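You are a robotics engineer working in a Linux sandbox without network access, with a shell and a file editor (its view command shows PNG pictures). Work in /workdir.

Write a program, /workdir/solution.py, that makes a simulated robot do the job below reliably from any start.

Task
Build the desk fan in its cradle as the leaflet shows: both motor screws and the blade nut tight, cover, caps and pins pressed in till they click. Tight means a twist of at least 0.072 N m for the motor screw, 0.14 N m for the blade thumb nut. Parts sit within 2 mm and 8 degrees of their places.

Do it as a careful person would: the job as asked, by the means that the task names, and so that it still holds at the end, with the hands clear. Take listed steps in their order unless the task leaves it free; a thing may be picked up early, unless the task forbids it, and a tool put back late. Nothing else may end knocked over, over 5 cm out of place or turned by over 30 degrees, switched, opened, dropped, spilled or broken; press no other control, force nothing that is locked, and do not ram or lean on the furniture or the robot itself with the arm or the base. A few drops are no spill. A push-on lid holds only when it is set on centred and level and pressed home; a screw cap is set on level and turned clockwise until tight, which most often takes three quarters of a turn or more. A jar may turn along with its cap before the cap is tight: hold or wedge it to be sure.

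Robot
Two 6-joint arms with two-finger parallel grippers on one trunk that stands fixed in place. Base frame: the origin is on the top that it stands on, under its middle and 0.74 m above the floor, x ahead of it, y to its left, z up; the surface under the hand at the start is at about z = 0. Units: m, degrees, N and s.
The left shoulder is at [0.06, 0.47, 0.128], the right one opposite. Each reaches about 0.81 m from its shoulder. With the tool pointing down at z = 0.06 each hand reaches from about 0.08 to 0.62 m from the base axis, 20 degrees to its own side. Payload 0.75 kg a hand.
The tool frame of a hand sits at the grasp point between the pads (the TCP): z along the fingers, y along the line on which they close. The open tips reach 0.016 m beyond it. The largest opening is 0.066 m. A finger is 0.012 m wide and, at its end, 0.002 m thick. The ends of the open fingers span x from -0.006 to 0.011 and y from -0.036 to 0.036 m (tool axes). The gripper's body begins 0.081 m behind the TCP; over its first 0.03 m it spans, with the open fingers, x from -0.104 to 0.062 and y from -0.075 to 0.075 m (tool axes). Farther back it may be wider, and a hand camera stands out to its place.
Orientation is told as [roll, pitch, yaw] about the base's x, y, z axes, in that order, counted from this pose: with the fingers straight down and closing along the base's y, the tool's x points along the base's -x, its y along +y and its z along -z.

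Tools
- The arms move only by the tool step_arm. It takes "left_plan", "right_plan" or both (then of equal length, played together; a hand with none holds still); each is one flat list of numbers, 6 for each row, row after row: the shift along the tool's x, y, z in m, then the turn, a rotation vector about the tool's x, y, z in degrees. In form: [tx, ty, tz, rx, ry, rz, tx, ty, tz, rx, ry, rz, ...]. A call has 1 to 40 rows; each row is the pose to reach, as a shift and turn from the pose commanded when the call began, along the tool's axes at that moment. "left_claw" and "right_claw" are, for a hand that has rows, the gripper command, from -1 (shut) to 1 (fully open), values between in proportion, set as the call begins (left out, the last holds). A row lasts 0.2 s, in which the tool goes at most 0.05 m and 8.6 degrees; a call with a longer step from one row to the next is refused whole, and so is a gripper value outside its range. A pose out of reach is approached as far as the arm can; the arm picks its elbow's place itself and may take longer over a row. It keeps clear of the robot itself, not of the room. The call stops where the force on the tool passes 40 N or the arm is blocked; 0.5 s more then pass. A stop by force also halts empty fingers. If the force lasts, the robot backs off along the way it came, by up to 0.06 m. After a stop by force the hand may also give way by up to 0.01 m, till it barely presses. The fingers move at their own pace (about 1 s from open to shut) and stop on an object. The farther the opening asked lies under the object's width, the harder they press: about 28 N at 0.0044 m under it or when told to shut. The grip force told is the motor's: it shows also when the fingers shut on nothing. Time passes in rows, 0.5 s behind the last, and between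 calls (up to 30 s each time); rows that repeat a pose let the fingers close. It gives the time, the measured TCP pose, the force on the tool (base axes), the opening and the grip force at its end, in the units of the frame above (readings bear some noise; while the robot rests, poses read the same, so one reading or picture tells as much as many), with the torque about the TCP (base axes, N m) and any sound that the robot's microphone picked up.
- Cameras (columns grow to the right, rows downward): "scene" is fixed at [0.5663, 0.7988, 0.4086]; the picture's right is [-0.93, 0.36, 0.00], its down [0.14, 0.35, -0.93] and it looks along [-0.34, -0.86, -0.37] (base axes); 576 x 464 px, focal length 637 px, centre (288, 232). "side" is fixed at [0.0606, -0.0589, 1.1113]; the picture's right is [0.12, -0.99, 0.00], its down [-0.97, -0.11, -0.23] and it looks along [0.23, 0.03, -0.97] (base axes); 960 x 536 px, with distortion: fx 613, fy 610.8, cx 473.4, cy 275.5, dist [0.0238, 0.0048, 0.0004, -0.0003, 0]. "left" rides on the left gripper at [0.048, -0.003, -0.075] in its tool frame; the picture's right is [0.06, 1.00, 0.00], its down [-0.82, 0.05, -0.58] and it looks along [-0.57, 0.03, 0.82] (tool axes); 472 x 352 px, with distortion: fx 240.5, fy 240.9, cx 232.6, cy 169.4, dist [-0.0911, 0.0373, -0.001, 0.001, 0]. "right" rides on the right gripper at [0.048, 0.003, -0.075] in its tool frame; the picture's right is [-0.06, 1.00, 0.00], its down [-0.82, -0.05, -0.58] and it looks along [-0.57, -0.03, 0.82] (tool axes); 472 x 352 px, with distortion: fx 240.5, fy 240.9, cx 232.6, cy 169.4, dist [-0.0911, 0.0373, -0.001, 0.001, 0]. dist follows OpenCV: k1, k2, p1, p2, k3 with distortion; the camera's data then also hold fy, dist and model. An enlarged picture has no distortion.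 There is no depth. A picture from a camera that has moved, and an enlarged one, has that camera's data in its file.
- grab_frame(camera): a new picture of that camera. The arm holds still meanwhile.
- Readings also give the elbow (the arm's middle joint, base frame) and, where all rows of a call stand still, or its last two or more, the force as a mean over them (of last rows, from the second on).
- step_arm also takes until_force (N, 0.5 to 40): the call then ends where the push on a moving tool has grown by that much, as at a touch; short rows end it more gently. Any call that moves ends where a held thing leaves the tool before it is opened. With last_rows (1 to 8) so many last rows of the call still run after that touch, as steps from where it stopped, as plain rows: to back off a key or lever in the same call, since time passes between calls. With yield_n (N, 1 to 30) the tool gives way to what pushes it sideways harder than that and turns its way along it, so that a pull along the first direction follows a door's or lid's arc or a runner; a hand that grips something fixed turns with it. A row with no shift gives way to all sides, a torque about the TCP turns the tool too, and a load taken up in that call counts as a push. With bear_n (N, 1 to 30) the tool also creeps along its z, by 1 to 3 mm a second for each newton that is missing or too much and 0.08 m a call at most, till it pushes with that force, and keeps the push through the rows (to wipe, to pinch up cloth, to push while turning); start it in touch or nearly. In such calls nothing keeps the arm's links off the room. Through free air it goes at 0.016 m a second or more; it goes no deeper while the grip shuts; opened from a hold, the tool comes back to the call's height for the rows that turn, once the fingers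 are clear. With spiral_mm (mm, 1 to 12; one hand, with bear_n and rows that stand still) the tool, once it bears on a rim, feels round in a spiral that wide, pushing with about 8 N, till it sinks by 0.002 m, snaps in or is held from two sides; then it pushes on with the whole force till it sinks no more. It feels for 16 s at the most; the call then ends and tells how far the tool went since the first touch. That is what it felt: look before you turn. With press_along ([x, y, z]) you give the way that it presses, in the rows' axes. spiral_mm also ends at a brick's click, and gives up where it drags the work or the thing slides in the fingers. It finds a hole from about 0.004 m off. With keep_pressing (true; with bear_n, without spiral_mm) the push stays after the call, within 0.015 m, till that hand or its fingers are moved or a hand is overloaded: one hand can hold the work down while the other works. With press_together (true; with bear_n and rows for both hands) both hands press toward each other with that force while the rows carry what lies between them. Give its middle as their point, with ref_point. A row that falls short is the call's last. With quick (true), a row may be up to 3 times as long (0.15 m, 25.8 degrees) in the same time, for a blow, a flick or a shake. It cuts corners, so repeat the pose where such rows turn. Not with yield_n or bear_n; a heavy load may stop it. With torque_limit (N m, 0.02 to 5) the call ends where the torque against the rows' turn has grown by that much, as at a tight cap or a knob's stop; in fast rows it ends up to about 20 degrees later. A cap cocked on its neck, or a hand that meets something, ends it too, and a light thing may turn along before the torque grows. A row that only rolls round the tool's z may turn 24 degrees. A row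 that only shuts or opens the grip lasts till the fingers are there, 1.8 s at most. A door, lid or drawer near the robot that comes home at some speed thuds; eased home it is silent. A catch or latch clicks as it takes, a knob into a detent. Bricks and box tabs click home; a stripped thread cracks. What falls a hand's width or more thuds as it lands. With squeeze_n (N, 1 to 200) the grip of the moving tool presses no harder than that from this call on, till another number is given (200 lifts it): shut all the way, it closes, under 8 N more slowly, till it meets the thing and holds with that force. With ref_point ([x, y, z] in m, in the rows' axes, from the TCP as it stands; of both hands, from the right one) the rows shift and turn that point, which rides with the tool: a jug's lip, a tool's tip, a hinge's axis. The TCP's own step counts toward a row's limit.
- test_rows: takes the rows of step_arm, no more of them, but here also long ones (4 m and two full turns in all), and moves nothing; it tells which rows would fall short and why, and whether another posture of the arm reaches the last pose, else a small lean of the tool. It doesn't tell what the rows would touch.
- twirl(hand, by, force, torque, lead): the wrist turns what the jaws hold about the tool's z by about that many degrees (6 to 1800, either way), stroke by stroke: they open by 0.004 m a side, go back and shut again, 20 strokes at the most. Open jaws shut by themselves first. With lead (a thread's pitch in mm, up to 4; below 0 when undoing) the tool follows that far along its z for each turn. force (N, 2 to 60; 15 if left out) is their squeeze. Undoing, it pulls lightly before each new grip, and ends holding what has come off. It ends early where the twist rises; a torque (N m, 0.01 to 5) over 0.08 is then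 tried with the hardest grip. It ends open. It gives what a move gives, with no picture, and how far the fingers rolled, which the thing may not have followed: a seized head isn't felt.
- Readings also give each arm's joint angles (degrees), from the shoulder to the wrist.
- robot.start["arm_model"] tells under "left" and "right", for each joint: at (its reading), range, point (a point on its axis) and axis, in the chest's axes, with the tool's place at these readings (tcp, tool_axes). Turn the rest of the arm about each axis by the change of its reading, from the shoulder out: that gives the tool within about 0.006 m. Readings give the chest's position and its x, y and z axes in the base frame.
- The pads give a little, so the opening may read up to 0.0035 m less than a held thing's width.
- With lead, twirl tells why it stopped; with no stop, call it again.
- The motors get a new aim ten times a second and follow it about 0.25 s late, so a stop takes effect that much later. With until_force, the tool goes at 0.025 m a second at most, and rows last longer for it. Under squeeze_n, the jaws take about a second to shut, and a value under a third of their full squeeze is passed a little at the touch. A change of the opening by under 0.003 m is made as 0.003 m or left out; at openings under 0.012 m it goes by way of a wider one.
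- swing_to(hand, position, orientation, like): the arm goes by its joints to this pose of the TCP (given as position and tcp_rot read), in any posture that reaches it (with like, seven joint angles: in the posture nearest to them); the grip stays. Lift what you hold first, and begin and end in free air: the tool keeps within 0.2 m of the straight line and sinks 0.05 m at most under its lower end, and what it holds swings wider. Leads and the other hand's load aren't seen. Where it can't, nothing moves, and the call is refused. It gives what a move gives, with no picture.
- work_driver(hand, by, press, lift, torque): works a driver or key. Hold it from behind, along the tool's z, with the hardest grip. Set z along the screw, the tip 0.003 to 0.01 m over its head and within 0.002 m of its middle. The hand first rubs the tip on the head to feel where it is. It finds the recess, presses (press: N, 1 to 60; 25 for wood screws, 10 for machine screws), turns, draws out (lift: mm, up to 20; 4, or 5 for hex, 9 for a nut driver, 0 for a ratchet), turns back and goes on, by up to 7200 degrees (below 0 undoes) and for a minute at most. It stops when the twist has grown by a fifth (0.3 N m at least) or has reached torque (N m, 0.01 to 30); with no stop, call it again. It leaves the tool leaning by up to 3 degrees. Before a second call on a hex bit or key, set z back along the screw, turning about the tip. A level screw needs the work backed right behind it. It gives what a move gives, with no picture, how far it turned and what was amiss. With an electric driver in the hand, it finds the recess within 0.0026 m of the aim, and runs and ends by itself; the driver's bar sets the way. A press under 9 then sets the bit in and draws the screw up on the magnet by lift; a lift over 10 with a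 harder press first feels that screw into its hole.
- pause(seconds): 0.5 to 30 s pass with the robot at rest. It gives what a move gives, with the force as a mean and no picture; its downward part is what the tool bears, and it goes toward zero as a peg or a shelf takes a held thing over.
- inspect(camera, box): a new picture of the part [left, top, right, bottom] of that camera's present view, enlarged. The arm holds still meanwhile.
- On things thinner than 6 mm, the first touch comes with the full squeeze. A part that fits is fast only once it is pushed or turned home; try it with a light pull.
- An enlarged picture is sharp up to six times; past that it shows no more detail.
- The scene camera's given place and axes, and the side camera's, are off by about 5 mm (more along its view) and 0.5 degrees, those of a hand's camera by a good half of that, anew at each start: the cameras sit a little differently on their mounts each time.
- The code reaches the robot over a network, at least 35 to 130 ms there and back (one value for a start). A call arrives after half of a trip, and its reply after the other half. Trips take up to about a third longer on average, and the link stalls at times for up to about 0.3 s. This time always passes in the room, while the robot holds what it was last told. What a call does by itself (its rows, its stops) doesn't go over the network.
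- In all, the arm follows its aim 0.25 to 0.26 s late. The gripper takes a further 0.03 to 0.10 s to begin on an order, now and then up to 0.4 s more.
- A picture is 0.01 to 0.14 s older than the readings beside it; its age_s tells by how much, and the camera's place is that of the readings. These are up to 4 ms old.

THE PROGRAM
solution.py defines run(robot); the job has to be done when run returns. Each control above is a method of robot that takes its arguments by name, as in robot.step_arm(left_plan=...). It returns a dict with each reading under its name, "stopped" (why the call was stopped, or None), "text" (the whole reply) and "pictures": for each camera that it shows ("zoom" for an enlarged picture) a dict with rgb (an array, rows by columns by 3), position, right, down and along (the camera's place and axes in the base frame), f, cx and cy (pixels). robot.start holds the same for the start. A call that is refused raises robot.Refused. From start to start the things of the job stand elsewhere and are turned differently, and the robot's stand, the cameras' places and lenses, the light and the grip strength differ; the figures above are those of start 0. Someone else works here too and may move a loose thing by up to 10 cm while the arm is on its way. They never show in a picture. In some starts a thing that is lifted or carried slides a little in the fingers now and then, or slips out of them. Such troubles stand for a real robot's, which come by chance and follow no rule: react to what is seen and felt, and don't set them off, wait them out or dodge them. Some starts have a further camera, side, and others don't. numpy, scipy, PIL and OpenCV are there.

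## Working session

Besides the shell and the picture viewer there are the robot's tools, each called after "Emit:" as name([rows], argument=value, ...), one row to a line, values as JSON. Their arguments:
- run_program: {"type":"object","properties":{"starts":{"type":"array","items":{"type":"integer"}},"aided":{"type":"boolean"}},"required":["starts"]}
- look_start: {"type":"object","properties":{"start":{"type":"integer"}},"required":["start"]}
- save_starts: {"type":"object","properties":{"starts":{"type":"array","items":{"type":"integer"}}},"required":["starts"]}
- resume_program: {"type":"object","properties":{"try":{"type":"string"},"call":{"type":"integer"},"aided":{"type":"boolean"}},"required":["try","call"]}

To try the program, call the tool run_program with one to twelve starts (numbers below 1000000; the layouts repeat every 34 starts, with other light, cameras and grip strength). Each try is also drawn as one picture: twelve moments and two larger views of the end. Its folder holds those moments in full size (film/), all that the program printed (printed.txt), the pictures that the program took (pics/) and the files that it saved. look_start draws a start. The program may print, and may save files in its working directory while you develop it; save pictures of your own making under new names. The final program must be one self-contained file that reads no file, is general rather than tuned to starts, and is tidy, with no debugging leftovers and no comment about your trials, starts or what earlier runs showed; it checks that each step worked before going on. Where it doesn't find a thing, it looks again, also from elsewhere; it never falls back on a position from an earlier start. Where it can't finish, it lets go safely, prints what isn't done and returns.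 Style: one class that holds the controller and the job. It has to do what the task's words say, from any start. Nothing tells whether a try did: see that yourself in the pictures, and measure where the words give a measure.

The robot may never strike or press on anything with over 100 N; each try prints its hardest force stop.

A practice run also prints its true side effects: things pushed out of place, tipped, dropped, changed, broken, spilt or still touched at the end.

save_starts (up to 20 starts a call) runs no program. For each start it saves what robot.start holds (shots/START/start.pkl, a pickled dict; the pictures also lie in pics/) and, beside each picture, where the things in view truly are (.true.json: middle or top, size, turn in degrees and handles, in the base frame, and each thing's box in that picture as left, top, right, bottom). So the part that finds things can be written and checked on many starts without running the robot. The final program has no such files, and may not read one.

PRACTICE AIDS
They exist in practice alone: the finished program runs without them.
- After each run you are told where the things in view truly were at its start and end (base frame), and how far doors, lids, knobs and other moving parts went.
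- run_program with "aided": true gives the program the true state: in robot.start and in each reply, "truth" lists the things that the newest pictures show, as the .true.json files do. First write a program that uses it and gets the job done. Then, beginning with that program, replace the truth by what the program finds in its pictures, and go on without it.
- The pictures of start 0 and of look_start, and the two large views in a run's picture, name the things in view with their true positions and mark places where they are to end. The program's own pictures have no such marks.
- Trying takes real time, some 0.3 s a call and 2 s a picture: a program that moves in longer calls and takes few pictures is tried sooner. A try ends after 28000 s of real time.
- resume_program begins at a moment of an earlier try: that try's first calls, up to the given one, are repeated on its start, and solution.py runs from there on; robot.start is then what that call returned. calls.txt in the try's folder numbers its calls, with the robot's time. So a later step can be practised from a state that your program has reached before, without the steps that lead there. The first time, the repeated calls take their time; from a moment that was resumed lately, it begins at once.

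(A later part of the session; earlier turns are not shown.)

```bash
cd /workdir; cat src/30_vision.py src/40_look.py src/42_survey.py
```

```text
    # ---------------------------------------------------------- edge fitting

    @staticmethod
    def project(picture, points):
        """Pixels and depths of points."""
        seen = apply(picture.view, points)
        depth = np.maximum(seen[..., 2], 1e-3)
        return seen[..., :2] / depth[..., None] * picture.f + picture.centre, depth

    @staticmethod
    def hides(model, points, eye):
        """Whether the model stands between the eye and each point (all in its frame)."""
        way = unit(eye - points)
        if not model.top:
            probes = points[:, None] + way[:, None] * np.arange(0.8, 34, 1.2)[:, None] * MM
            hidden = np.zeros(len(points), bool)
            for a, b, ra, rb, _ in model.tubes:
                share = (probes - a) @ (b - a) / norm(b - a) ** 2
                off = norm(probes - a - share[..., None] * (b - a))
                hidden |= ((share > 0) & (share < 1) & (off < ra + (rb - ra) * share - 0.35 * MM)).any(1)
            return hidden
        rise = np.maximum(way[:, 2], 0.05)
        near = np.maximum((model.floor - points[:, 2]) / rise, 1.2 * MM)
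        far = np.minimum((model.top - points[:, 2]) / rise, norm(eye - points))
        run = near[:, None] + np.maximum(far - near, 0)[:, None] * np.linspace(0, 1, 48) ** 1.5
        probes = points[:, None] + way[:, None] * run[..., None]
        cells = np.clip(np.round(probes[..., :2] / MM * 2 + 400).astype(int), 0, 799)
        return (model.relief[cells[..., 1], cells[..., 0]] > probes[..., 2] + 0.3 * MM).any(1)

    @staticmethod
    def behind_fingers(picture, points):
        """Whether a finger stands between the camera and each point."""
        both = np.vstack([inverse(picture.view)[:3, 3], points])
        hidden = np.zeros(len(points), bool)
        for (tool, width), side in itertools.product(picture.hands, (1, -1)):
            local = apply(inverse(tool), both) * (1, side, 1) - (0, width / 2, 0)
            outside = local @ FINGER_WEDGE[:, :3].T - FINGER_WEDGE[:, 3]
            at_eye, at_point = outside[0], outside[1:]
            slope = at_point - at_eye
            cut = -at_eye / np.where(np.abs(slope) < 1e-12, 1e-12, slope)
            enter = np.where(slope < 0, cut, 0).max(1)
            leave = np.where(slope >= 0, cut, 1).min(1)
            hidden |= np.maximum(enter, 0) < np.minimum(leave, 1)
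        return hidden

    def edges(self, model, pose, picture, screens=()):
        """The model's edge points that the picture can show, with tangents and tints."""
        eye = inverse(picture.view @ pose)[:3, 3]
        points, tangents, tints = [model.points], [model.tangents], [model.tints]
        for a, b, ra, rb, tint in model.tubes:
            axis = unit(b - a)
            across = eye - a - axis * ((eye - a) @ axis)
            lean = (ra + (rb - ra) * ((eye - a) @ axis) / norm(b - a)) / max(norm(across), 1e-6)
            if abs(lean) < 0.9:
                count = max(int(norm(b - a) / model.step), 2)
                share = ((np.arange(count) + 0.5) / count)[:, None]
                for side in (1, -1):
                    out = unit(across) * lean + side * np.cross(axis, unit(across)) * np.sqrt(1 - lean ** 2)
                    start, end = a + out * ra, b + out * rb
                    points.append(start + (end - start) * share)
                    tangents.append(np.tile(side * unit(end - start), (count, 1)))
                    tints.append(np.tile(tint, (count, 1)))
        points, tangents, tints = np.vstack(points), np.vstack(tangents), np.vstack(tints)
        pixels, depth = self.project(picture, apply(pose, points))
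        shown = (pixels > 4).all(1) & (pixels < np.array(picture.image.shape[1::-1]) - 5).all(1) & (depth > 0.02)
        points, tangents, tints = points[shown], tangents[shown], tints[shown]
        shown = ~self.hides(model, points, eye) & ~self.behind_fingers(picture, apply(pose, points))
        for other, place in screens:
            into = inverse(place) @ pose
            shown &= ~self.hides(other, apply(into, points), apply(into, eye))
        return points[shown], tangents[shown], tints[shown]

    def outline(self, picture, pose, points, tangents):
        """Pixels, outward normals and pixels per metre of edge points."""
        pixels, depth = self.project(picture, apply(pose, points))
        along = unit(self.project(picture, apply(pose, points + tangents * 1e-4))[0] - pixels)
        return pixels, np.c_[-along[:, 1], along[:, 0]], picture.f / depth

    @staticmethod
    def slopes(picture, pixels, normals, span):
        """How the colour falls across each edge point, up to a span (px) either way, and the sharp part of that."""
        along = np.c_[normals[:, 1], -normals[:, 0]]
        line = pixels[:, None] + normals[:, None] * np.arange(-span - 1, span + 2)[:, None]
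        profile = 0
        for aside in (-1.5, 0, 1.5):
            at = (line + aside * along[:, None]).astype(np.float32)
            profile = profile + cv2.remap(picture.image, at, None, cv2.INTER_LINEAR, borderMode=cv2.BORDER_REPLICATE) / 3
        fall = profile[:, :-2] - profile[:, 2:]
        return fall, fall - cv2.blur(fall, (7, 1), borderType=cv2.BORDER_REPLICATE)

    def proof(self, model, pose, picture, screens):
        """The number of the model's edge points at which an edge stands out from the picture's grain."""
        points, tangents, _ = self.edges(model, pose, picture, screens)
        if len(points) < 6:
            return 0.0
        sharp = norm(cv2.blur(self.slopes(picture, *self.outline(picture, pose, points, tangents)[:2], 13)[1], (1, 5)))
        return np.clip((sharp[:, 12:15].max(1) / (np.median(sharp) + 0.01) - 2.5) / 1.5, 0, 1).sum()

    def match(self, picture, pixels, normals, tints, reach):
        """For each edge point the offset (px) and contrast of the best edge within its reach (px)."""
        span = int(np.clip(np.ceil(reach.max()), 2, 40)) + 2
        fall, sharp = self.slopes(picture, pixels, normals, span + 1)
        fall = np.where(tints.any(1)[:, None], np.einsum("nkc,nc->nk", fall, tints), norm(sharp) * 1.5)
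        before, here, after = fall[:, :-2], fall[:, 1:-1], fall[:, 2:]
        offsets = np.arange(-span, span + 1)
        peak = (here > before) & (here >= after) & (np.abs(offsets) <= reach[:, None] + 1)
        strong = np.maximum(np.where(peak, here, 0).max(1, keepdims=True), 1e-6)
        merit = np.where(peak, np.minimum(here / strong, 0.6), 0) * np.exp(-(offsets / reach[:, None]) ** 2)
        rows, best = np.arange(len(pixels)), merit.argmax(1)
        a, b, c = before[rows, best], here[rows, best], after[rows, best]
        fine = np.clip((a - c) / np.minimum(2 * (a - 2 * b + c), -1e-6), -0.5, 0.5)
        return offsets[best] + fine, np.where(merit[rows, best] > 0, b, 0)

    def fit(self, model, pictures, guess, slack, reach, screens=(), prior=None):
        """Fits the model's pose to the pictures.

        slack: how far (mm, degrees; the model's axes) it may lie from the prior pose.
        reach: how far (mm) from the guess its edges are sought at first.
        The result tells the share of the edges that were found, the share found exactly, a merit
        to choose among fits by, and how sure the pose is.
        """
        pose, prior = guess, guess if prior is None else prior
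        stiffness = 1 / np.r_[np.array(slack, float) * UNITS, model.doubt] ** 2
        result = SimpleNamespace(pose=guess, share=0.0, count=0, shown=0, exact=0.0, merit=0.0, grip=np.zeros((6, 6)))
        reaches = [reach] + [r for r in (4.0, 2.5, 1.5, 1.0) if r < reach] + [0.7, 0.6]
        for number, reach in enumerate(reaches):
            if number in (0, 2):
                sets = [(p, *self.edges(model, pose, p, screens)) for p in pictures]
                sets = [s for s in sets if len(s[1])]
            if not sets:
                return result
            rows, misses, contrasts, noises = [], [], [], []
            for picture, points, tangents, tints in sets:
                pixels, normals, scale = self.outline(picture, pose, points, tangents)
                offset, contrast = self.match(picture, pixels, normals, tints, np.maximum(reach * MM * scale, 1.5))
                to_camera = picture.view @ pose
                seen = apply(to_camera, points)
                pull = np.c_[normals, -(normals * seen[:, :2]).sum(1) / seen[:, 2]] @ to_camera[:3, :3]
                rows.append(np.c_[pull, np.cross(points, pull), (pull * (points - model.middle)).sum(1)])
                misses.append(offset / scale)
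                contrasts.append(contrast)
                noises.append(np.hypot(0.25 / scale, 0.08 * MM))
            rows, misses, contrasts, noises = (np.concatenate(x) for x in (rows, misses, contrasts, noises))
            trust = np.clip((contrasts - 1.0) / 4.0, 0, 1)
            away, change = np.r_[step_of(inverse(prior) @ pose), 0], np.zeros(7)
            for limit in (1.2, 0.8, 0.6, 0.45):
                limit = np.maximum(limit * reach * MM, 4 * noises)
                weight = trust * np.clip(1 - ((misses - rows @ change) / limit) ** 2, 0, 1) ** 2 / (3 * noises) ** 2
                grip = rows.T @ (rows * weight[:, None])
                change = np.linalg.solve(grip + np.diag(stiffness), rows.T @ (weight * misses) - stiffness * away)
            pose = pose @ motion(change[:6])
        off = np.abs(misses - rows @ change) / noises
        found, exact = trust * (off < 3), trust * np.exp(-off ** 2 / 2)
        return SimpleNamespace(pose=pose, share=found.mean(), count=found.sum(), shown=len(found), exact=exact.mean(),
                               merit=exact.sum() * exact.mean(), grip=grip[:6, :6])

    def search(self, model, picture, guess, radius, yaws, grain, keep=3, screens=()):
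        """The best few poses among the guess shifted (mm) and turned on the level."""
        pivot = shift(*apply(guess, model.middle))
        blur = max(0.55 * grain * MM * picture.f / self.project(picture, pivot[:3, 3])[1], 0.6)
        shrink = min(1.0, 1.2 / blur)
        image = cv2.resize(picture.image, None, fx=shrink, fy=shrink, interpolation=cv2.INTER_AREA)
        image = cv2.GaussianBlur(image, (0, 0), blur * shrink)
        fine = min(1.0, 2.2 * shrink)
        edges = self.grain_of(cv2.resize(picture.image, None, fx=fine, fy=fine, interpolation=cv2.INTER_AREA))
        edges = cv2.resize(cv2.GaussianBlur(edges, (0, 0), blur * fine), image.shape[1::-1]) * max(blur * fine, 1) * 1.5
        slopes = np.dstack([cv2.Sobel(image, cv2.CV_32F, 1, 0) / 4, cv2.Sobel(image, cv2.CV_32F, 0, 1) / 4, edges])
        slopes[[0, -1]] = slopes[:, [0, -1]] = 0
        side = np.arange(-int(radius / grain), int(radius / grain) + 1) * grain * MM
        grid = np.array([(x, y, 0) for x in side for y in side if np.hypot(x, y) <= radius * MM + 1e-9])
        found, listed = [], np.inf
        for yaw in yaws:
            pose = pivot @ turn(z=yaw) @ inverse(pivot) @ guess
            if abs(yaw - listed) > 20:
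                listed, shown = yaw, self.edges(model, pose, picture, screens)
                points, tangents, tints = (x[::max(len(shown[0]) // 90, 1)] for x in shown)
            if len(points) < 8:
                continue
            pixels, normals, _ = self.outline(picture, pose, points, tangents)
            at = np.round((self.project(picture, apply(pose, points) + grid[:, None])[0] + 0.5) * shrink - 0.5).astype(int)
            slope = slopes[np.clip(at[..., 1], 0, len(image) - 1), np.clip(at[..., 0], 0, image.shape[1] - 1)]
            (x, y), fall = normals.T, -((slope[..., :3] * normals[:, :1] + slope[..., 3:6] * normals[:, 1:]) * tints).sum(2)
            sharp = slope[..., 6] * (x * x - y * y) + slope[..., 7] * 2 * x * y
            score = np.where(tints.any(1), fall / (np.abs(fall) + 4), sharp).mean(1)
            found.append((score.max(), shift(*grid[score.argmax()]) @ pose, points))
        best = []
        for _, pose, points in sorted(found, key=lambda item: -item[0]):
            if all(norm(apply(pose, points) - apply(other, points)).max() > 4 * grain * MM for other in best):
                best.append(pose)
            if len(best) == keep:
                break
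        return best

    # --------------------------------------------------------------- looking

    def picture(self, arm, points=None, margin=6.0, most=5.0):
        """An undistorted picture from a hand's camera, enlarged to the points with a margin (mm)."""
        size, lens = arm.size, arm.lens
        low, high = np.zeros(2), size
        if points is not None:
            seen = apply(inverse(self.tool(arm) @ arm.mount), points)
            depth = np.maximum(seen[:, 2:], 0.02)
            rays = np.clip(np.vstack([(seen[:, :2] + way * margin * MM) / depth for way in (1, -1)]), -1.2, 1.2)
            square = (rays ** 2).sum(1, keepdims=True)
            pixels = rays * (1 + lens["dist"][0] * square + lens["dist"][1] * square ** 2) * lens["f"]
            pixels = np.clip(pixels + (lens["cx"], lens["cy"]), 0, size)
            span = size * np.clip((np.ptp(pixels, axis=0) / size).max(), 1 / most, 1)
            low = np.clip((pixels.min(0) + pixels.max(0) - span) / 2, 0, size - span)
            high = low + span
        return self.snap(arm, low, high)

    def snap(self, arm, low, high):
        shot = self.robot.inspect(camera=arm.name, box=np.r_[low, high].tolist())["pictures"]["zoom"]
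        read = self.told_angles(arm, self.told_camera(shot) @ inverse(arm.told_mount))
        tool, mate = chain(arm.base, read + arm.zeros)[6], self.other(arm)
        image = shot["rgb"].astype(np.float32)
        return SimpleNamespace(image=cv2.GaussianBlur(image, (0, 0), 0.7), f=shot["f"], read=read, tool=tool,
                               centre=np.array([shot["cx"], shot["cy"]]) - 0.5, view=inverse(tool @ arm.mount),
                               hands=[(tool, arm.width), (self.tool(mate), mate.width)])

    def eye_pose(self, arm, target, distance, roll=0.0, slant=(0.0, 0.0), up=0.25):
        """The tool pose from which the camera sees the target, above the fingers, from that far.

        slant: the line of sight's lean (degrees) outward from the shoulder and to the left of that.
        roll: the camera's turn about that line; at 0 the fingers are on the shoulder's side.
        """
        out = np.degrees(np.arctan2(*(np.array(target) - arm.base[:3, 3])[1::-1]))
        sight = shift(*target) @ turn(z=out) @ turn(slant[1], -slant[0]) @ turn(z=roll - 90) @ turn(x=180)
        return sight @ shift(z=-distance) @ turn(x=-np.degrees(np.arctan(up))) @ inverse(arm.mount)

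    # ----------------------------------------------------------- calibration

    def match_readings(self):
        """Learns how the told places of the cameras go with the told tool poses."""
        steps = {arm.name: [] for arm in self.arms}
        for _ in range(4):
            self.note(self.robot.pause(seconds=1.5))
            for arm in self.arms:
                shot = self.robot.inspect(camera=arm.name, box=[0, 0, *arm.size.tolist()])["pictures"]["zoom"]
                steps[arm.name].append(step_of(inverse(self.told_pose(arm.name) @ arm.told_mount) @ self.told_camera(shot)))
        for arm in self.arms:
            arm.told_mount = arm.told_mount @ motion(np.mean(steps[arm.name][1:], 0))

    def recalibrate(self, arm):
        """Fits the arm's errors to all its sights of the cradle."""
        reads = np.array([sight.read for sight in arm.sights])

        def misses(errors):
            base, zeros, mount = self.geometry(arm, errors)
            cameras = chain(base, reads + zeros)[:, 6] @ mount
            return np.array([sight.scale @ step_of(camera @ sight.cradle) for sight, camera in zip(arm.sights, cameras)])

        for number in range(6):
            miss = misses(arm.errors)
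            trust = 1 / np.sqrt(1 + (miss ** 2).sum(1, keepdims=True) / (15 if number > 2 else np.inf))
            slopes = np.array([((misses(arm.errors + step) - miss) * trust).ravel() for step in np.eye(18) * 1e-6]).T / 1e-6
            rows = np.r_[slopes, np.diag(1 / DOUBT)]
            arm.errors = arm.errors - np.linalg.lstsq(rows, np.r_[(miss * trust).ravel(), arm.errors / DOUBT], rcond=None)[0]
        arm.base, arm.zeros, arm.mount = self.geometry(arm, arm.errors)
        self.note_stands()
        return (misses(arm.errors) ** 2).sum(1)

    def sight_cradle(self, arm):
        """Finds the cradle in a new picture and adds that to the arm's sights."""
        count = len(arm.sights)
        picture = self.picture(arm) if count < 2 else self.picture(arm, CRADLE.points, 25 if count < 4 else 8)
        tries = [(12, 2, (0,))] * (count > 3) + [(40, 3, (-4, 0, 4))] * (count > 0) + [(110, 4.5, range(-8, 9, 4))]
        for radius, grain, yaws in tries:
            fits = []
            for guess in self.search(CRADLE, picture, shift(), radius, yaws, grain):
                for lean in [(0, 0)] + [(4, 0), (-4, 0), (0, 4), (0, -4)] * (radius > 20):
                    rough = self.fit(CRADLE, [picture], guess @ turn(*lean), (20, 20, 20, 5, 5, 5), 3 * grain)
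                    fits.append(self.fit(CRADLE, [picture], rough.pose, (20, 20, 20, 5, 5, 5), 3))
            best = max(fits, key=lambda fit: fit.count, default=None)
            if best and best.share > 0.62 and best.count > 200:
                noise = 2 * np.linalg.inv(best.grip) + np.diag(np.array([0.25, 0.25, 0.25, 0.06, 0.06, 0.06]) * UNITS) ** 2
                arm.sights.append(SimpleNamespace(read=picture.read, cradle=picture.view @ best.pose,
                                                  scale=np.linalg.inv(np.linalg.cholesky(noise))))
                return self.recalibrate(arm)

    def calibrate(self, arm):
        """Looks at the cradle from many sides to learn where the arm and its camera truly are."""
        views = [(0.36, 0, (10, 0)), (0.34, 60, (15, 0)), (0.34, -60, (15, 0)), (0.3, 0, (-5, 15)), (0.3, 180, (15, 0)),
                 (0.27, 110, (30, -15)), (0.27, -110, (30, 15)), (0.3, 0, (30, -20)), (0.25, 90, (0, 10)),
                 (0.25, -90, (0, -10)), (0.24, 150, (-5, -12)), (0.24, -150, (35, 12)), (0.26, 30, (20, 25)),
                 (0.26, -30, (-5, -22)), (0.3, 75, (35, 0)), (0.3, -75, (5, 20)), (0.33, 20, (0, 0))]
        for distance, roll, slant in views:
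            for _ in range(40):
                goal = posture(arm.base, self.eye_pose(arm, (0.015, 0, 0), distance, roll, slant, 0.3))
                if goal is not None and self.room(arm, goal) > 0.03 and chain(arm.base, goal)[6, 2, 3] > 0.11:
                    self.travel(arm, goal, rest=2)
                    misses = self.sight_cradle(arm)
                    if misses is not None and (misses < 25).sum() >= 12:
                        return
                    break
                distance, roll = distance + self.random.normal(0.002, 0.01), roll + self.random.normal(0, 8)
                slant = slant + self.random.normal((1, 0), 3)
        if len(arm.sights) < 6:
            raise Trouble("the cradle wasn't found")


    # ---------------------------------------------------------------- survey

    def go_and_see(self, arm, target, distance, floor, slant=(0, 0), scatter=14):
        """Takes the arm to a free posture in which its camera sees the target; tells whether there was one.

        floor: the least height of the tool. scatter: how far (degrees) the slant may stray.
        """
        self.park(self.other(arm))
        best = (np.inf, None)
        for attempt in range(260):
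            if attempt > 90 and best[1] is not None:
                break
            away = self.random.normal(0, scatter * (0.4 + attempt / 130), 2)
            far = distance * self.random.uniform(0.92, 1.08 + attempt / 1000)
            pose = self.eye_pose(arm, target, far, self.random.uniform(-180, 180), away + slant)
            goal = posture(arm.base, pose)
            if goal is None or pose[2, 3] < floor or goal[2] < 30 * DEG:
                continue
            cost = norm(away) / 10 + np.abs(goal - self.angles(arm)).max() * 0.5
            if cost < best[0] and self.room(arm, goal).min() > 0.022:
                sight = np.linspace(target, (pose @ arm.mount)[:3, 3], 12)[4:]
                if self.gaps(sight).min() > 0.012:
                    best = (cost, goal)
        if best[1] is not None:
            self.travel(arm, best[1], rest=3)
        return best[1] is not None

    def nearer(self, point):
        """Both arms, the one nearer to the point first."""
        return sorted(self.arms, key=lambda arm: norm(arm.base[:2, 3] - point[:2]))

    def panorama(self, arm):
        """Four enlarged pictures of what lies beyond the fingers, joined into one."""
        tiles = [self.snap(arm, arm.size * corner, arm.size * np.add(corner, 0.35))
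                 for corner in itertools.product((0.18, 0.47), (0.02, 0.31))]
        whole, size = SimpleNamespace(**vars(tiles[-1])), np.array(tiles[0].image.shape[1::-1])
        rays = np.array([(np.array([(0, 0), size]) - tile.centre) / tile.f for tile in tiles])
        low, high = np.sort(rays[:, 0], 0)[1], np.sort(rays[:, 1], 0)[-2]
        whole.centre, total = -low * whole.f, 0
        fade = np.outer(*(np.minimum(np.arange(n), np.arange(n)[::-1]) + 0.01 for n in size[::-1])).astype(np.float32)
        for tile in tiles:
            scale = whole.f / tile.f
            layers = np.dstack([tile.image * fade[..., None], fade])
            total = total + cv2.warpAffine(layers, np.c_[np.eye(2) * scale, whole.centre - tile.centre * scale],
                                           ((high - low) * whole.f).astype(int))
        whole.image = total[..., :3] / np.maximum(total[..., 3:], 1e-6)
        return whole

    def note_leaflet(self, pictures):
        """Narrows the room kept for the leaflet to where it stands."""
        guesses = [guess for picture in pictures for guess in self.search(LEAFLET, picture, shift(0.195), 60, range(-12, 13), 4, 2)]
        fits = [self.fit(LEAFLET, pictures, guess, (30, 30, 1, 0.3, 0.3, 5), 8) for guess in guesses]
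        best = max(fits, key=lambda fit: fit.count, default=None)
        if best and best.share > 0.7 and best.count > 60:
            self.blocks["leaflet"] = np.array([(*apply(best.pose, (0.1 + 0.006 * i, 0, 0))[:2] / MM, heading(best.pose),
                                                102 - 6 * i, 213, 0, 26 + 20.8 * i) for i in range(13)])

    def sweep(self, spots):
        """Overlapping pictures of the bench round the spots."""
        pictures = []
        for arm in self.arms:
            for x, y in spots:
                if (y > 0) == (arm is self.left) and self.go_and_see(arm, (x, y, 0), 0.29, 0.12):
                    pictures.append(self.panorama(arm))
        return pictures
```

```bash
cd /workdir; cat src/44_detect.py src/50_things.py
```

```text
    # ------------------------------------------------------------- detecting

    @staticmethod
    def grain_of(image):
        """For each pixel how surely a sharp edge runs there, times the cosine and sine of twice its angle."""
        across, down = (cv2.Sobel(image, cv2.CV_32F, *order) / 4 for order in ((1, 0), (0, 1)))
        energy = (across ** 2 + down ** 2).mean(2) + 1e-6
        ridge = np.maximum(np.sqrt(energy) - cv2.GaussianBlur(np.sqrt(energy), (0, 0), 1.5), 0) ** 2
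        sure = ridge / (ridge + 0.8 * np.median(energy) + 0.1 + 0.01 * energy) / energy
        return np.dstack([(across ** 2 - down ** 2).mean(2) * sure, 2 * (across * down).mean(2) * sure])

    def chart(self, pictures, z, cell):
        """The pictures' edges as seen from straight above on a level, each place from its best picture."""
        origin = np.array([AREA[0][0], AREA[1][0], z]) * MM
        size = (np.ptp(AREA, axis=1) / cell).astype(int)
        chart, best = np.zeros((*size[::-1], 2), np.float32), np.zeros(size[::-1], np.float32)
        for picture in pictures:
            height, width = picture.image.shape[:2]
            pixels = np.dstack(np.meshgrid(np.linspace(0, width, 48), np.linspace(0, height, 36))).reshape(-1, 2)
            camera = inverse(picture.view)
            rays = np.c_[(pixels - picture.centre) / picture.f, np.ones(len(pixels))] @ camera[:3, :3].T
            points = camera[:3, 3] + rays * ((origin[2] - camera[2, 3]) / np.minimum(rays[:, 2], -0.3))[:, None]
            free = np.pad(~self.behind_fingers(picture, points).reshape(36, 48)[1:-1, 1:-1], 1).astype(np.uint8)
            inward = np.clip(cv2.distanceTransform(free, cv2.DIST_L2, 3) - 1, 0, 9)
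            worth = (inward * unit(rays)[:, 2].reshape(36, 48) ** 4).astype(np.float32)
            cells = (points - origin)[:, :2] / (cell * MM)
            low, high = np.clip([cells.min(0), cells.max(0)], 0, size).astype(int)
            if (high - low).min() > 20:
                warp = cv2.findHomography(cells[free.ravel() > 0] - low, pixels[free.ravel() > 0])[0]
                fine = max(int(round(cell * MM * picture.f / camera[2, 3] * 0.7)), 1)
                finer = np.array([[1, 0, (1 - fine) / 2], [0, 1, (1 - fine) / 2], [0, 0, fine]])
                level = cv2.warpPerspective(picture.image, warp @ finer, (high - low) * fine, flags=cv2.INTER_LINEAR | cv2.WARP_INVERSE_MAP,
                                            borderMode=cv2.BORDER_REPLICATE)
                edges = cv2.resize(self.grain_of(level), high - low, interpolation=cv2.INTER_AREA) * fine
                worth = cv2.warpPerspective(cv2.resize(worth, (width, height)), warp, high - low, flags=cv2.INTER_LINEAR | cv2.WARP_INVERSE_MAP)
                box = np.s_[low[1]:high[1], low[0]:high[0]]
                better = worth > best[box]
                chart[box][better], best[box][better] = edges[better], worth[better]
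        return chart, origin

    def spot(self, part, rest, pictures, count):
        """The poses on the open bench at which the part's edges match the pictures best.

        rest: its pose at the bench's origin.
        """
        fold = 1 if 30 < tilt(rest) < 150 else part.fold
        above = SimpleNamespace(view=inverse(shift(z=2) @ DOWN), f=2000, centre=np.array([500, 500]), hands=[],
                                image=np.empty((1000, 1000, 0)))
        points, tangents, _ = self.edges(part.model, rest, above)
        points, tangents = apply(rest, points) / MM, tangents @ rest[:3, :3].T
        near = np.abs(points[:, 2] - part.level) < 6.5
        points, angles = points[near, :2], np.arctan2(tangents[near, 1], tangents[near, 0])
        reach = norm(points).max()
        cell = 0.8 if reach < 22 else 1.5
        chart, origin = self.chart(pictures, part.level, cell)
        half = int(reach / cell) + 2
        yaws = np.linspace(0, 360 / fold, int(2 * np.pi * reach / fold / (2.4 * cell)), endpoint=False) if fold else [0]
        best, turns = np.full(chart.shape[:2], -np.inf, np.float32), np.zeros(chart.shape[:2])
        chart = cv2.copyMakeBorder(cv2.GaussianBlur(chart, (0, 0), 1.0), half, half, half, half, cv2.BORDER_CONSTANT)
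        for yaw in yaws:
            at = np.round(points @ turn(z=yaw)[:2, :2].T / cell).astype(int) + half
            twice = 2 * (angles + yaw * DEG)
            template = np.zeros((2 * half + 1, 2 * half + 1, 2), np.float32)
            np.add.at(template, (at[:, 1], at[:, 0]), -np.c_[np.cos(twice), np.sin(twice)])
            score = cv2.matchTemplate(chart, template, cv2.TM_CCORR) / len(points)
            turns[score > best], best = yaw, np.maximum(best, score)
        return [spot @ rest for spot in self.peaks(best, turns, origin, cell, count)]

    def spot_lying(self, part, pictures, count, floor):
        """The poses at which a part may lie flat: where both its ends and both sides of its head and its shank show."""
        cell, rest, pad = 0.8, lie(part, floor + part.lies[0][0], part.lies[0][1]), 40
        chart, origin = self.chart(pictures, floor + part.level, cell)
        chart, middle = np.pad(chart, ((pad, pad), (pad, pad), (0, 0))), part.model.middle[2]
        sides = [np.linspace((a[2] - middle, side * r), (b[2] - middle, side * r), int(norm(b - a) / (1.6 * MM)) + 3)[1:-1]
                 for a, b, r, _, _ in part.model.tubes[:2] for side in (1, -1)]
        ends = []
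        for z, inward in ((part.model.points[:, 2].min(), MM), (part.model.points[:, 2].max(), -MM)):
            r = 0.7 * norm(part.model.points[part.model.points[:, 2] == z, :2]).max()
            ends.append(np.linspace((z + inward - middle, -r), (z + inward - middle, r), 4))
        height, width = np.subtract(chart.shape[:2], 2 * pad)
        best, turns = np.zeros((height, width), np.float32), np.zeros((height, width))
        for yaw in range(0, 360, 10):
            across, score = chart @ np.float32([np.cos(2 * yaw * DEG), np.sin(2 * yaw * DEG)]), 1
            along, across = (cv2.GaussianBlur(np.clip(way * across, 0, 0.3), (0, 0), 0.9) for way in (-1, 1))
            for edges, strokes in ((along, sides), (cv2.dilate(across, np.ones((5, 5), np.uint8)), ends)):
                for stroke in strokes:
                    cells = np.round(stroke @ turn(z=yaw)[:2, :2].T / (cell * MM)).astype(int) + pad
                    score = score * (sum(edges[y:y + height, x:x + width] for x, y in cells) / len(cells) + 0.005)
            turns[score > best], best = yaw, np.maximum(best, score)
        return [spot @ rest for spot in self.peaks(best ** (1 / 6), turns, origin, cell, count)]

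    def peaks(self, score, turns, origin, cell, count):
        """The places and turns of the highest scores on a chart, leaving out those inside tall things."""
        rows, columns = np.nonzero((score >= cv2.dilate(score, np.ones((15, 15), np.uint8))) & (score > 0.01))
        spots = origin * (1, 1, 0) + np.c_[columns, rows, 0 * rows] * cell * MM
        free = self.gaps(spots + (0, 0, 12.5 * MM)) > 0
        order = np.argsort(-score[rows, columns] * free)[:min(count, free.sum())]
        return [lying(*spots[i, :2], turns[rows[i], columns[i]]) for i in order]

    def views_of(self, point, pictures, least=8 * MM):
        """The pictures that show the point with that much room round it, the best first."""
        rooms = []
        for picture in pictures:
            pixel, depth = self.project(picture, point)
            room = np.r_[pixel, picture.image.shape[1::-1] - pixel].min() * depth / picture.f
            if room > least and depth > 0.05:
                rooms.append((room - 0.1 * self.behind_fingers(picture, point + RING).mean(), picture))
        return [picture for _, picture in sorted(rooms, key=lambda item: -item[0])]

    def detect(self, part, pictures, least=0.42):
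        """The pose of the part on the bench that the pictures bear out best, or None."""
        best, others = (least, None), np.vstack([self.blocks[thing.name] for thing in self.things if thing.name in self.blocks])
        poses = [pose for pose in self.spot(part, shift(), pictures, 30) if self.gaps(pose[:3, 3], blocks=others) > 0]
        for rank, pose in enumerate(poses):
            views = self.views_of(apply(pose, part.model.middle), pictures, 0.02 - part.radius)[:4]
            for guess in [pose, pose @ turn(z=180)][:1 + (part.fold == 1)] if views else ():
                fits = []
                for picture in views:
                    fits.append(self.fit(part.model, [picture], guess, self.slack(part, 8, 1, 0.3, 8), 4))
                    if fits[0].share < 0.3:
                        break
                merit = sum(fit.count for fit in fits) / (sum(fit.shown for fit in fits) + 12) - 0.08 * (rank > 0)
                if merit > best[0]:
                    best = (merit, max(fits, key=lambda fit: fit.count).pose)
        return best[1]

    def lying_fits(self, part, picture, poses, radius, yaws):
        """The best few fits of a part with a head and a shank near the poses."""
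        guesses = [guess for pose in poses for guess in self.search(part.model, picture, pose, radius, yaws if tilt(pose) < 170 else (0,), 1, 2)]
        fits = [self.fit(part.model, [picture], guess, LYING_SLACK, 2.5, [(CRADLE, shift())]) for guess in guesses]
        return sorted(fits, key=lambda fit: -fit.merit)[:3]

    def suspects(self, part, pictures, floor):
        """The places where a part with a head and a shank may lie, or stand on its head, the likeliest first."""
        axis, (height, lean) = np.linspace((0, 0, 0.1), (0, 0, 1.9), 6) * part.model.middle, part.lies[-1]
        poses = [pose for pose in self.spot_lying(part, pictures, 30, floor)
                 if self.gaps(apply(pose, axis) * (1, 1, 0) + (0, 0, (floor + 12.5) * MM)).min() > -MM][:len(pictures) // 2 + 5]
        if lean == 180:
            poses += self.spot(part, lie(part, floor + height, lean), pictures, len(pictures) // 4 + 2)
        return [apply(pose, part.model.middle) for pose in poses]

    # ---------------------------------------------------------------- things

    def add_thing(self, part, pose):
        thing = SimpleNamespace(part=part, name=f"{part.name} {len(self.things)}", fitted=False, tight=False, failed=[])
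        self.things.append(thing)
        self.note_thing(thing, pose)
        return thing

    def note_thing(self, thing, pose, anchor=True):
        """Records where a thing is (None: unknown) and the room that it takes.

        anchor: whether later looks are to keep to this height.
        """
        thing.pose, part = pose, thing.part
        if pose is None:
            self.blocks.pop(thing.name, None)
            return
        if anchor:
            thing.height = apply(pose, part.model.middle)[2]
        if tilt(pose) < 12:
            blocks = part.blocks + (0, 0, heading(pose), 0, 0, 0, pose[2, 3] / MM)
            blocks[:, :2] = apply(pose, part.blocks[:, :3] * (MM, MM, 0))[:, :2] / MM
        else:
            thing.pose = pose if part.fold else belly_down(pose)
            balls = part.balls if part.fold else part.balls[part.balls[:, 3] > MM]
            (x, y, z), r = apply(pose, balls[:, :3]).T / MM, balls[:, 3] / MM
            blocks = np.c_[x, y, 0 * r, r, r, r, z + r]
        self.blocks[thing.name] = blocks

    def all_of(self, part):
        return [thing for thing in self.things if thing.part is part]

    def the(self, part):
        return self.all_of(part)[0]

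    @staticmethod
    def middle(thing):
        return apply(thing.pose, thing.part.model.middle)

    def screens(self, arm, thing):
        """The other things that may hide some of the thing from the arm's camera."""
        screens = [(CRADLE, shift())] * bool(thing.part.lies)
        for other in self.things:
            if arm.load is not None and other is arm.load.thing:
                if other is not thing:
                    screens.append((other.part.model, self.tool(arm) @ arm.load.pose))
            elif other is not thing and other.name in self.blocks:
                apart = norm(other.pose[:2, 3] - thing.pose[:2, 3])
                if apart < other.part.radius + thing.part.radius + 0.03:
                    screens.append((WHIRL if other.part is ROTOR and other.fitted else other.part.model, other.pose))
        return screens

    def close_up(self, arm, part, pose, margin):
        return self.picture(arm, apply(pose, part.balls[:, :3]), margin + part.balls[:, 3].max() / MM)

    @staticmethod
    def slack(part, aside, up, lean, spin):
        return aside, aside, up, lean, lean, spin if part.fold else 0.01

    def locate(self, arm, thing, radius, askew=False):
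        """Fits a thing in a new picture; it is sought that far (mm) from where it was.

        askew: whether it may also be higher or lower, or tilted.
        """
        part, screens, upright = thing.part, self.screens(arm, thing), tilt(thing.pose) < 30
        picture = self.close_up(arm, part, thing.pose, radius + 3)
        guesses = [thing.pose]
        if radius > 3:
            yaws = (0,) if upright and not part.fold else range(0, 360 // part.fold, 4) if upright and radius > 10 else (-5, 0, 5)
            guesses += self.search(part.model, picture, thing.pose, radius, yaws, 1, 2, screens)
        free, reach, least = 8 if radius > 3 else 2, 2 + askew, 0.0
        if part is SCREW and upright:
            leans = [shift(z=0.016) @ turn(x, y) @ shift(z=-0.016) for x, y in ((0, 0), (10, 0), (-10, 0), (0, 10), (0, -10))]
            guesses, reach, least = [guess @ lean for guess in guesses for lean in leans], 1.2, 0.6 if askew else 0.48
        slack = self.slack(part, free, *(3, 4) if askew else (1.5, 0.4), free) if upright else (1, 8, 8, 10, 2, 0.01)
        fits = [self.fit(part.model, [picture], guess, slack, reach, screens,
                         raised(guess, thing.height - apply(guess, part.model.middle)[2])) for guess in guesses]
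        best = max(fits, key=lambda fit: fit.merit)
        clear = self.proof(part.model, best.pose, picture, screens) > best.shown * (0.3 if part is SCREW else 0.45)
        if clear and best.share > 0.5 and best.exact > least and best.count > (50 if thing.fitted else 25):
            self.note_thing(thing, best.pose, askew)
            return True
        return False

    def look_at(self, thing, askew=False):
        """Takes a camera to where the thing was; returns the arm that then sees it, or None."""
        middle = self.middle(thing)
        for arm in self.nearer(middle):
            if self.go_and_see(arm, middle, 0.14 + thing.part.radius, middle[2] + 0.05, scatter=10):
                return arm if self.locate(arm, thing, 12, askew) else None
        return None

    def check_load(self, arm):
        """Fits the held thing in a new picture; tells whether it was seen."""
        load, part = arm.load, arm.load.part
        if not self.holds(arm):
            raise Trouble(f"the {part.name} isn't held")
        picture = self.close_up(arm, part, self.tool(arm) @ load.pose, 7)
        pivot, small = picture.tool @ shift(*FINGER_ENDS), part in (SCREW, PIN)
        slack = self.slack(part, 2, 1.5, 6 if small else 3, 3)
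        near = list(itertools.product((0, 1, -1)[:3 if part is SCREW else 1], (0,), (0, 6, -6), (0, 6, -6)[:3 if small else 1], (0,)))
        far = [(*slid, 0, 0) for slid in itertools.product((0, 4, -4), (0, 4, -3), (0, 12, -12, 24, -24)) if any(slid)]
        far += itertools.product((0,), (0,), (0, 12, -12), (0,), (10, -10, 20, -20))
        fits = []
        for slides, least in ((near, 0.85 if small else 0.6), (far, 0.7 if small else 0.45)):
            for x, z, lean, roll, skew in slides:
                moved = pivot @ shift(x * MM, 0, z * MM) @ turn(roll, lean, skew) @ shift(*-FINGER_ENDS)
                fit = self.fit(part.model, [picture], moved @ load.pose, slack, 1.2 if part is SCREW else 2.5,
                               prior=picture.tool @ load.taken if slides is near else None)
                fits.append((fit.merit * (1 if slides is near else 0.8), slides is far, fit))
            _, slid, best = max(fits, key=lambda item: item[0])
            if best.share > least and best.count > 20:
                load.pose = inverse(picture.tool) @ best.pose
                if slid or norm(step_of(inverse(load.taken) @ load.pose) / UNITS / slack) > 2.5:
                    load.taken = load.pose
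                return True
        return False

    @staticmethod
    def holds(arm):
        return arm.load.width - min(5 * MM, arm.load.width / 2) < arm.width < arm.load.width + 3.5 * MM

    # ------------------------------------------------------------- searching

    def lying_seen(self, part, pictures, middle, radius):
        """The pose of the part with a head and a shank that all the pictures show near a point, or None."""
        best, screens, floor = (0.61, None), [(CRADLE, shift())], max(middle[2] / MM - part.level - 12, 0)
        tubes, fixtures = part.balls[part.balls[:, 3] > MM], np.vstack([self.blocks[name] for name in ("plate", "brackets", "rack")])
        poses = [shift(*middle[:2]) @ lie(part, floor + height, lean) for height, lean in part.lies]
        for rough in [fit for picture in pictures for fit in self.lying_fits(part, picture, poses, radius, range(0, 360, 8))]:
            fits = [rough] * len(pictures)
            for reach in (3, 1):
                fits = [self.fit(part.model, [picture], fit.pose, LYING_SLACK, reach, screens) for picture, fit in zip(pictures, fits)]
            found = sum(fit.exact * fit.shown + self.proof(part.model, fit.pose, picture, screens) for picture, fit in zip(pictures, fits))
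            apart = step_of(shift(*-part.model.middle) @ inverse(fits[0].pose) @ fits[-1].pose @ shift(*part.model.middle)) / UNITS
            sunk = min((tubes[:, 3] - self.gaps(apply(fit.pose, tubes[:, :3]), blocks=fixtures)).max() for fit in fits) / MM
            share = found / (2 * max(sum(fit.shown for fit in fits), 130) + 20) - max(sunk - 2, 0) / 20
            share -= max(norm(apart[3:5]) - 8, 0) / 100 + max(norm(apart[:3]) - 5, 0) / 50
            if share > best[0]:
                best = (share, [(picture, fit) for picture, fit in zip(pictures, fits) if fit.count > 30])
        if not best[1]:
            return None
        middles = np.array([apply(fit.pose, part.model.middle) for _, fit in best[1]])
        rays = unit(middles - [inverse(picture.view)[:3, 3] for picture, _ in best[1]])
        weights = np.eye(3) - 0.9 * rays[:, :, None] * rays[:, None]
        middle = np.linalg.solve(weights.sum(0), np.einsum("nij,nj->i", weights, middles))
        x, y, z = unit(sum(fit.pose[:3, 2] for _, fit in best[1]))
        height, lean = middle[2] / MM, np.degrees(np.arccos(z))
        plate = 8 * (self.gaps(middle * (1, 1, 0), blocks=self.blocks["plate"]) < 0)
        flats = [(flat + rise, slope) for flat, slope in (part.lies[0], part.lies[-1]) for rise in (0, plate)]
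        height, lean = next((flat for flat in flats if abs(flat[0] - height) < 2.6 and abs(flat[1] - lean) < 4), (height - 0.7, lean))
        return lying(*middle[:2], np.degrees(np.arctan2(y, x))) @ lie(part, height, lean)

    def examine(self, part, middle, radius=10):
        """Finds out from two sides how a part with a head and a shank lies near a point; None if there is none."""
        reach = part.model.middle[2] + 3 * MM
        for arm in self.nearer(middle):
            pictures = [self.picture(arm, [middle], radius + reach / MM) for slant in ((12, 22), (12, -22))
                        if self.go_and_see(arm, middle, 0.13 + reach, middle[2] + 0.05, slant, 7)]
            if pictures:
                return self.lying_seen(part, pictures, middle, radius)
        return None

    def strays(self, part, pictures, floor=0):
        """Yields the poses of parts with a head and a shank that the pictures lead to and that aren't known yet."""
        tried = []
        for middle in self.suspects(part, pictures, floor):
            known = [self.middle(thing) for thing in self.all_of(part) if thing.pose is not None]
            if all(norm(middle[:2] - other[:2]) > 0.011 for other in known + tried):
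                tried.append(middle)
                pose = self.examine(part, middle)
                if pose is not None and all(norm(apply(pose, part.model.middle) - other) > 0.006 for other in known):
                    yield pose

    def find_pins(self, pictures):
        lost = [pin for pin in self.all_of(PIN) if pin.pose is None]
        for pin, pose in zip(lost, self.strays(PIN, pictures)):
            self.note_thing(pin, pose)

    def find(self, thing):
        """Looks for a thing where it was last, then round about, then all over the bench."""
        last, rounds = (thing.part, thing.pose), [SPOTS, [(x + 0.06, y - 0.07) for x, y in SPOTS]]
        upright, tipped = (MOTOR, TIPPED_MOTOR) if thing.part in (MOTOR, TIPPED_MOTOR) else [thing.part] * 2

        def note(part, pose):
            thing.part = part
            self.note_thing(thing, pose)
            return pose is not None

        if thing.pose is not None:
            x, y, _ = self.middle(thing)
            if tilt(thing.pose) < 30 and (self.look_at(thing, True) or self.look_at(thing, True)):
                return
            note(upright, None)
            if tipped.lies and note(tipped, self.examine(tipped, np.array([x, y, tipped.level * MM]))):
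                return
            rounds = [[(x, y)], [(x + 0.08 * a, y + 0.08 * b) for a, b in CORNERS]] + rounds
        for spots in rounds:
            pictures = self.sweep(spots)
            if not upright.lies and note(upright, self.detect(upright, pictures, 0.42 if len(spots) > 4 else 0.55)) and self.look_at(thing):
                return
            note(upright, None)
            if tipped.lies and note(tipped, next(self.strays(tipped, pictures), None)):
                return
        note(*last)
        raise Trouble(f"the {thing.part.name} wasn't found")
```

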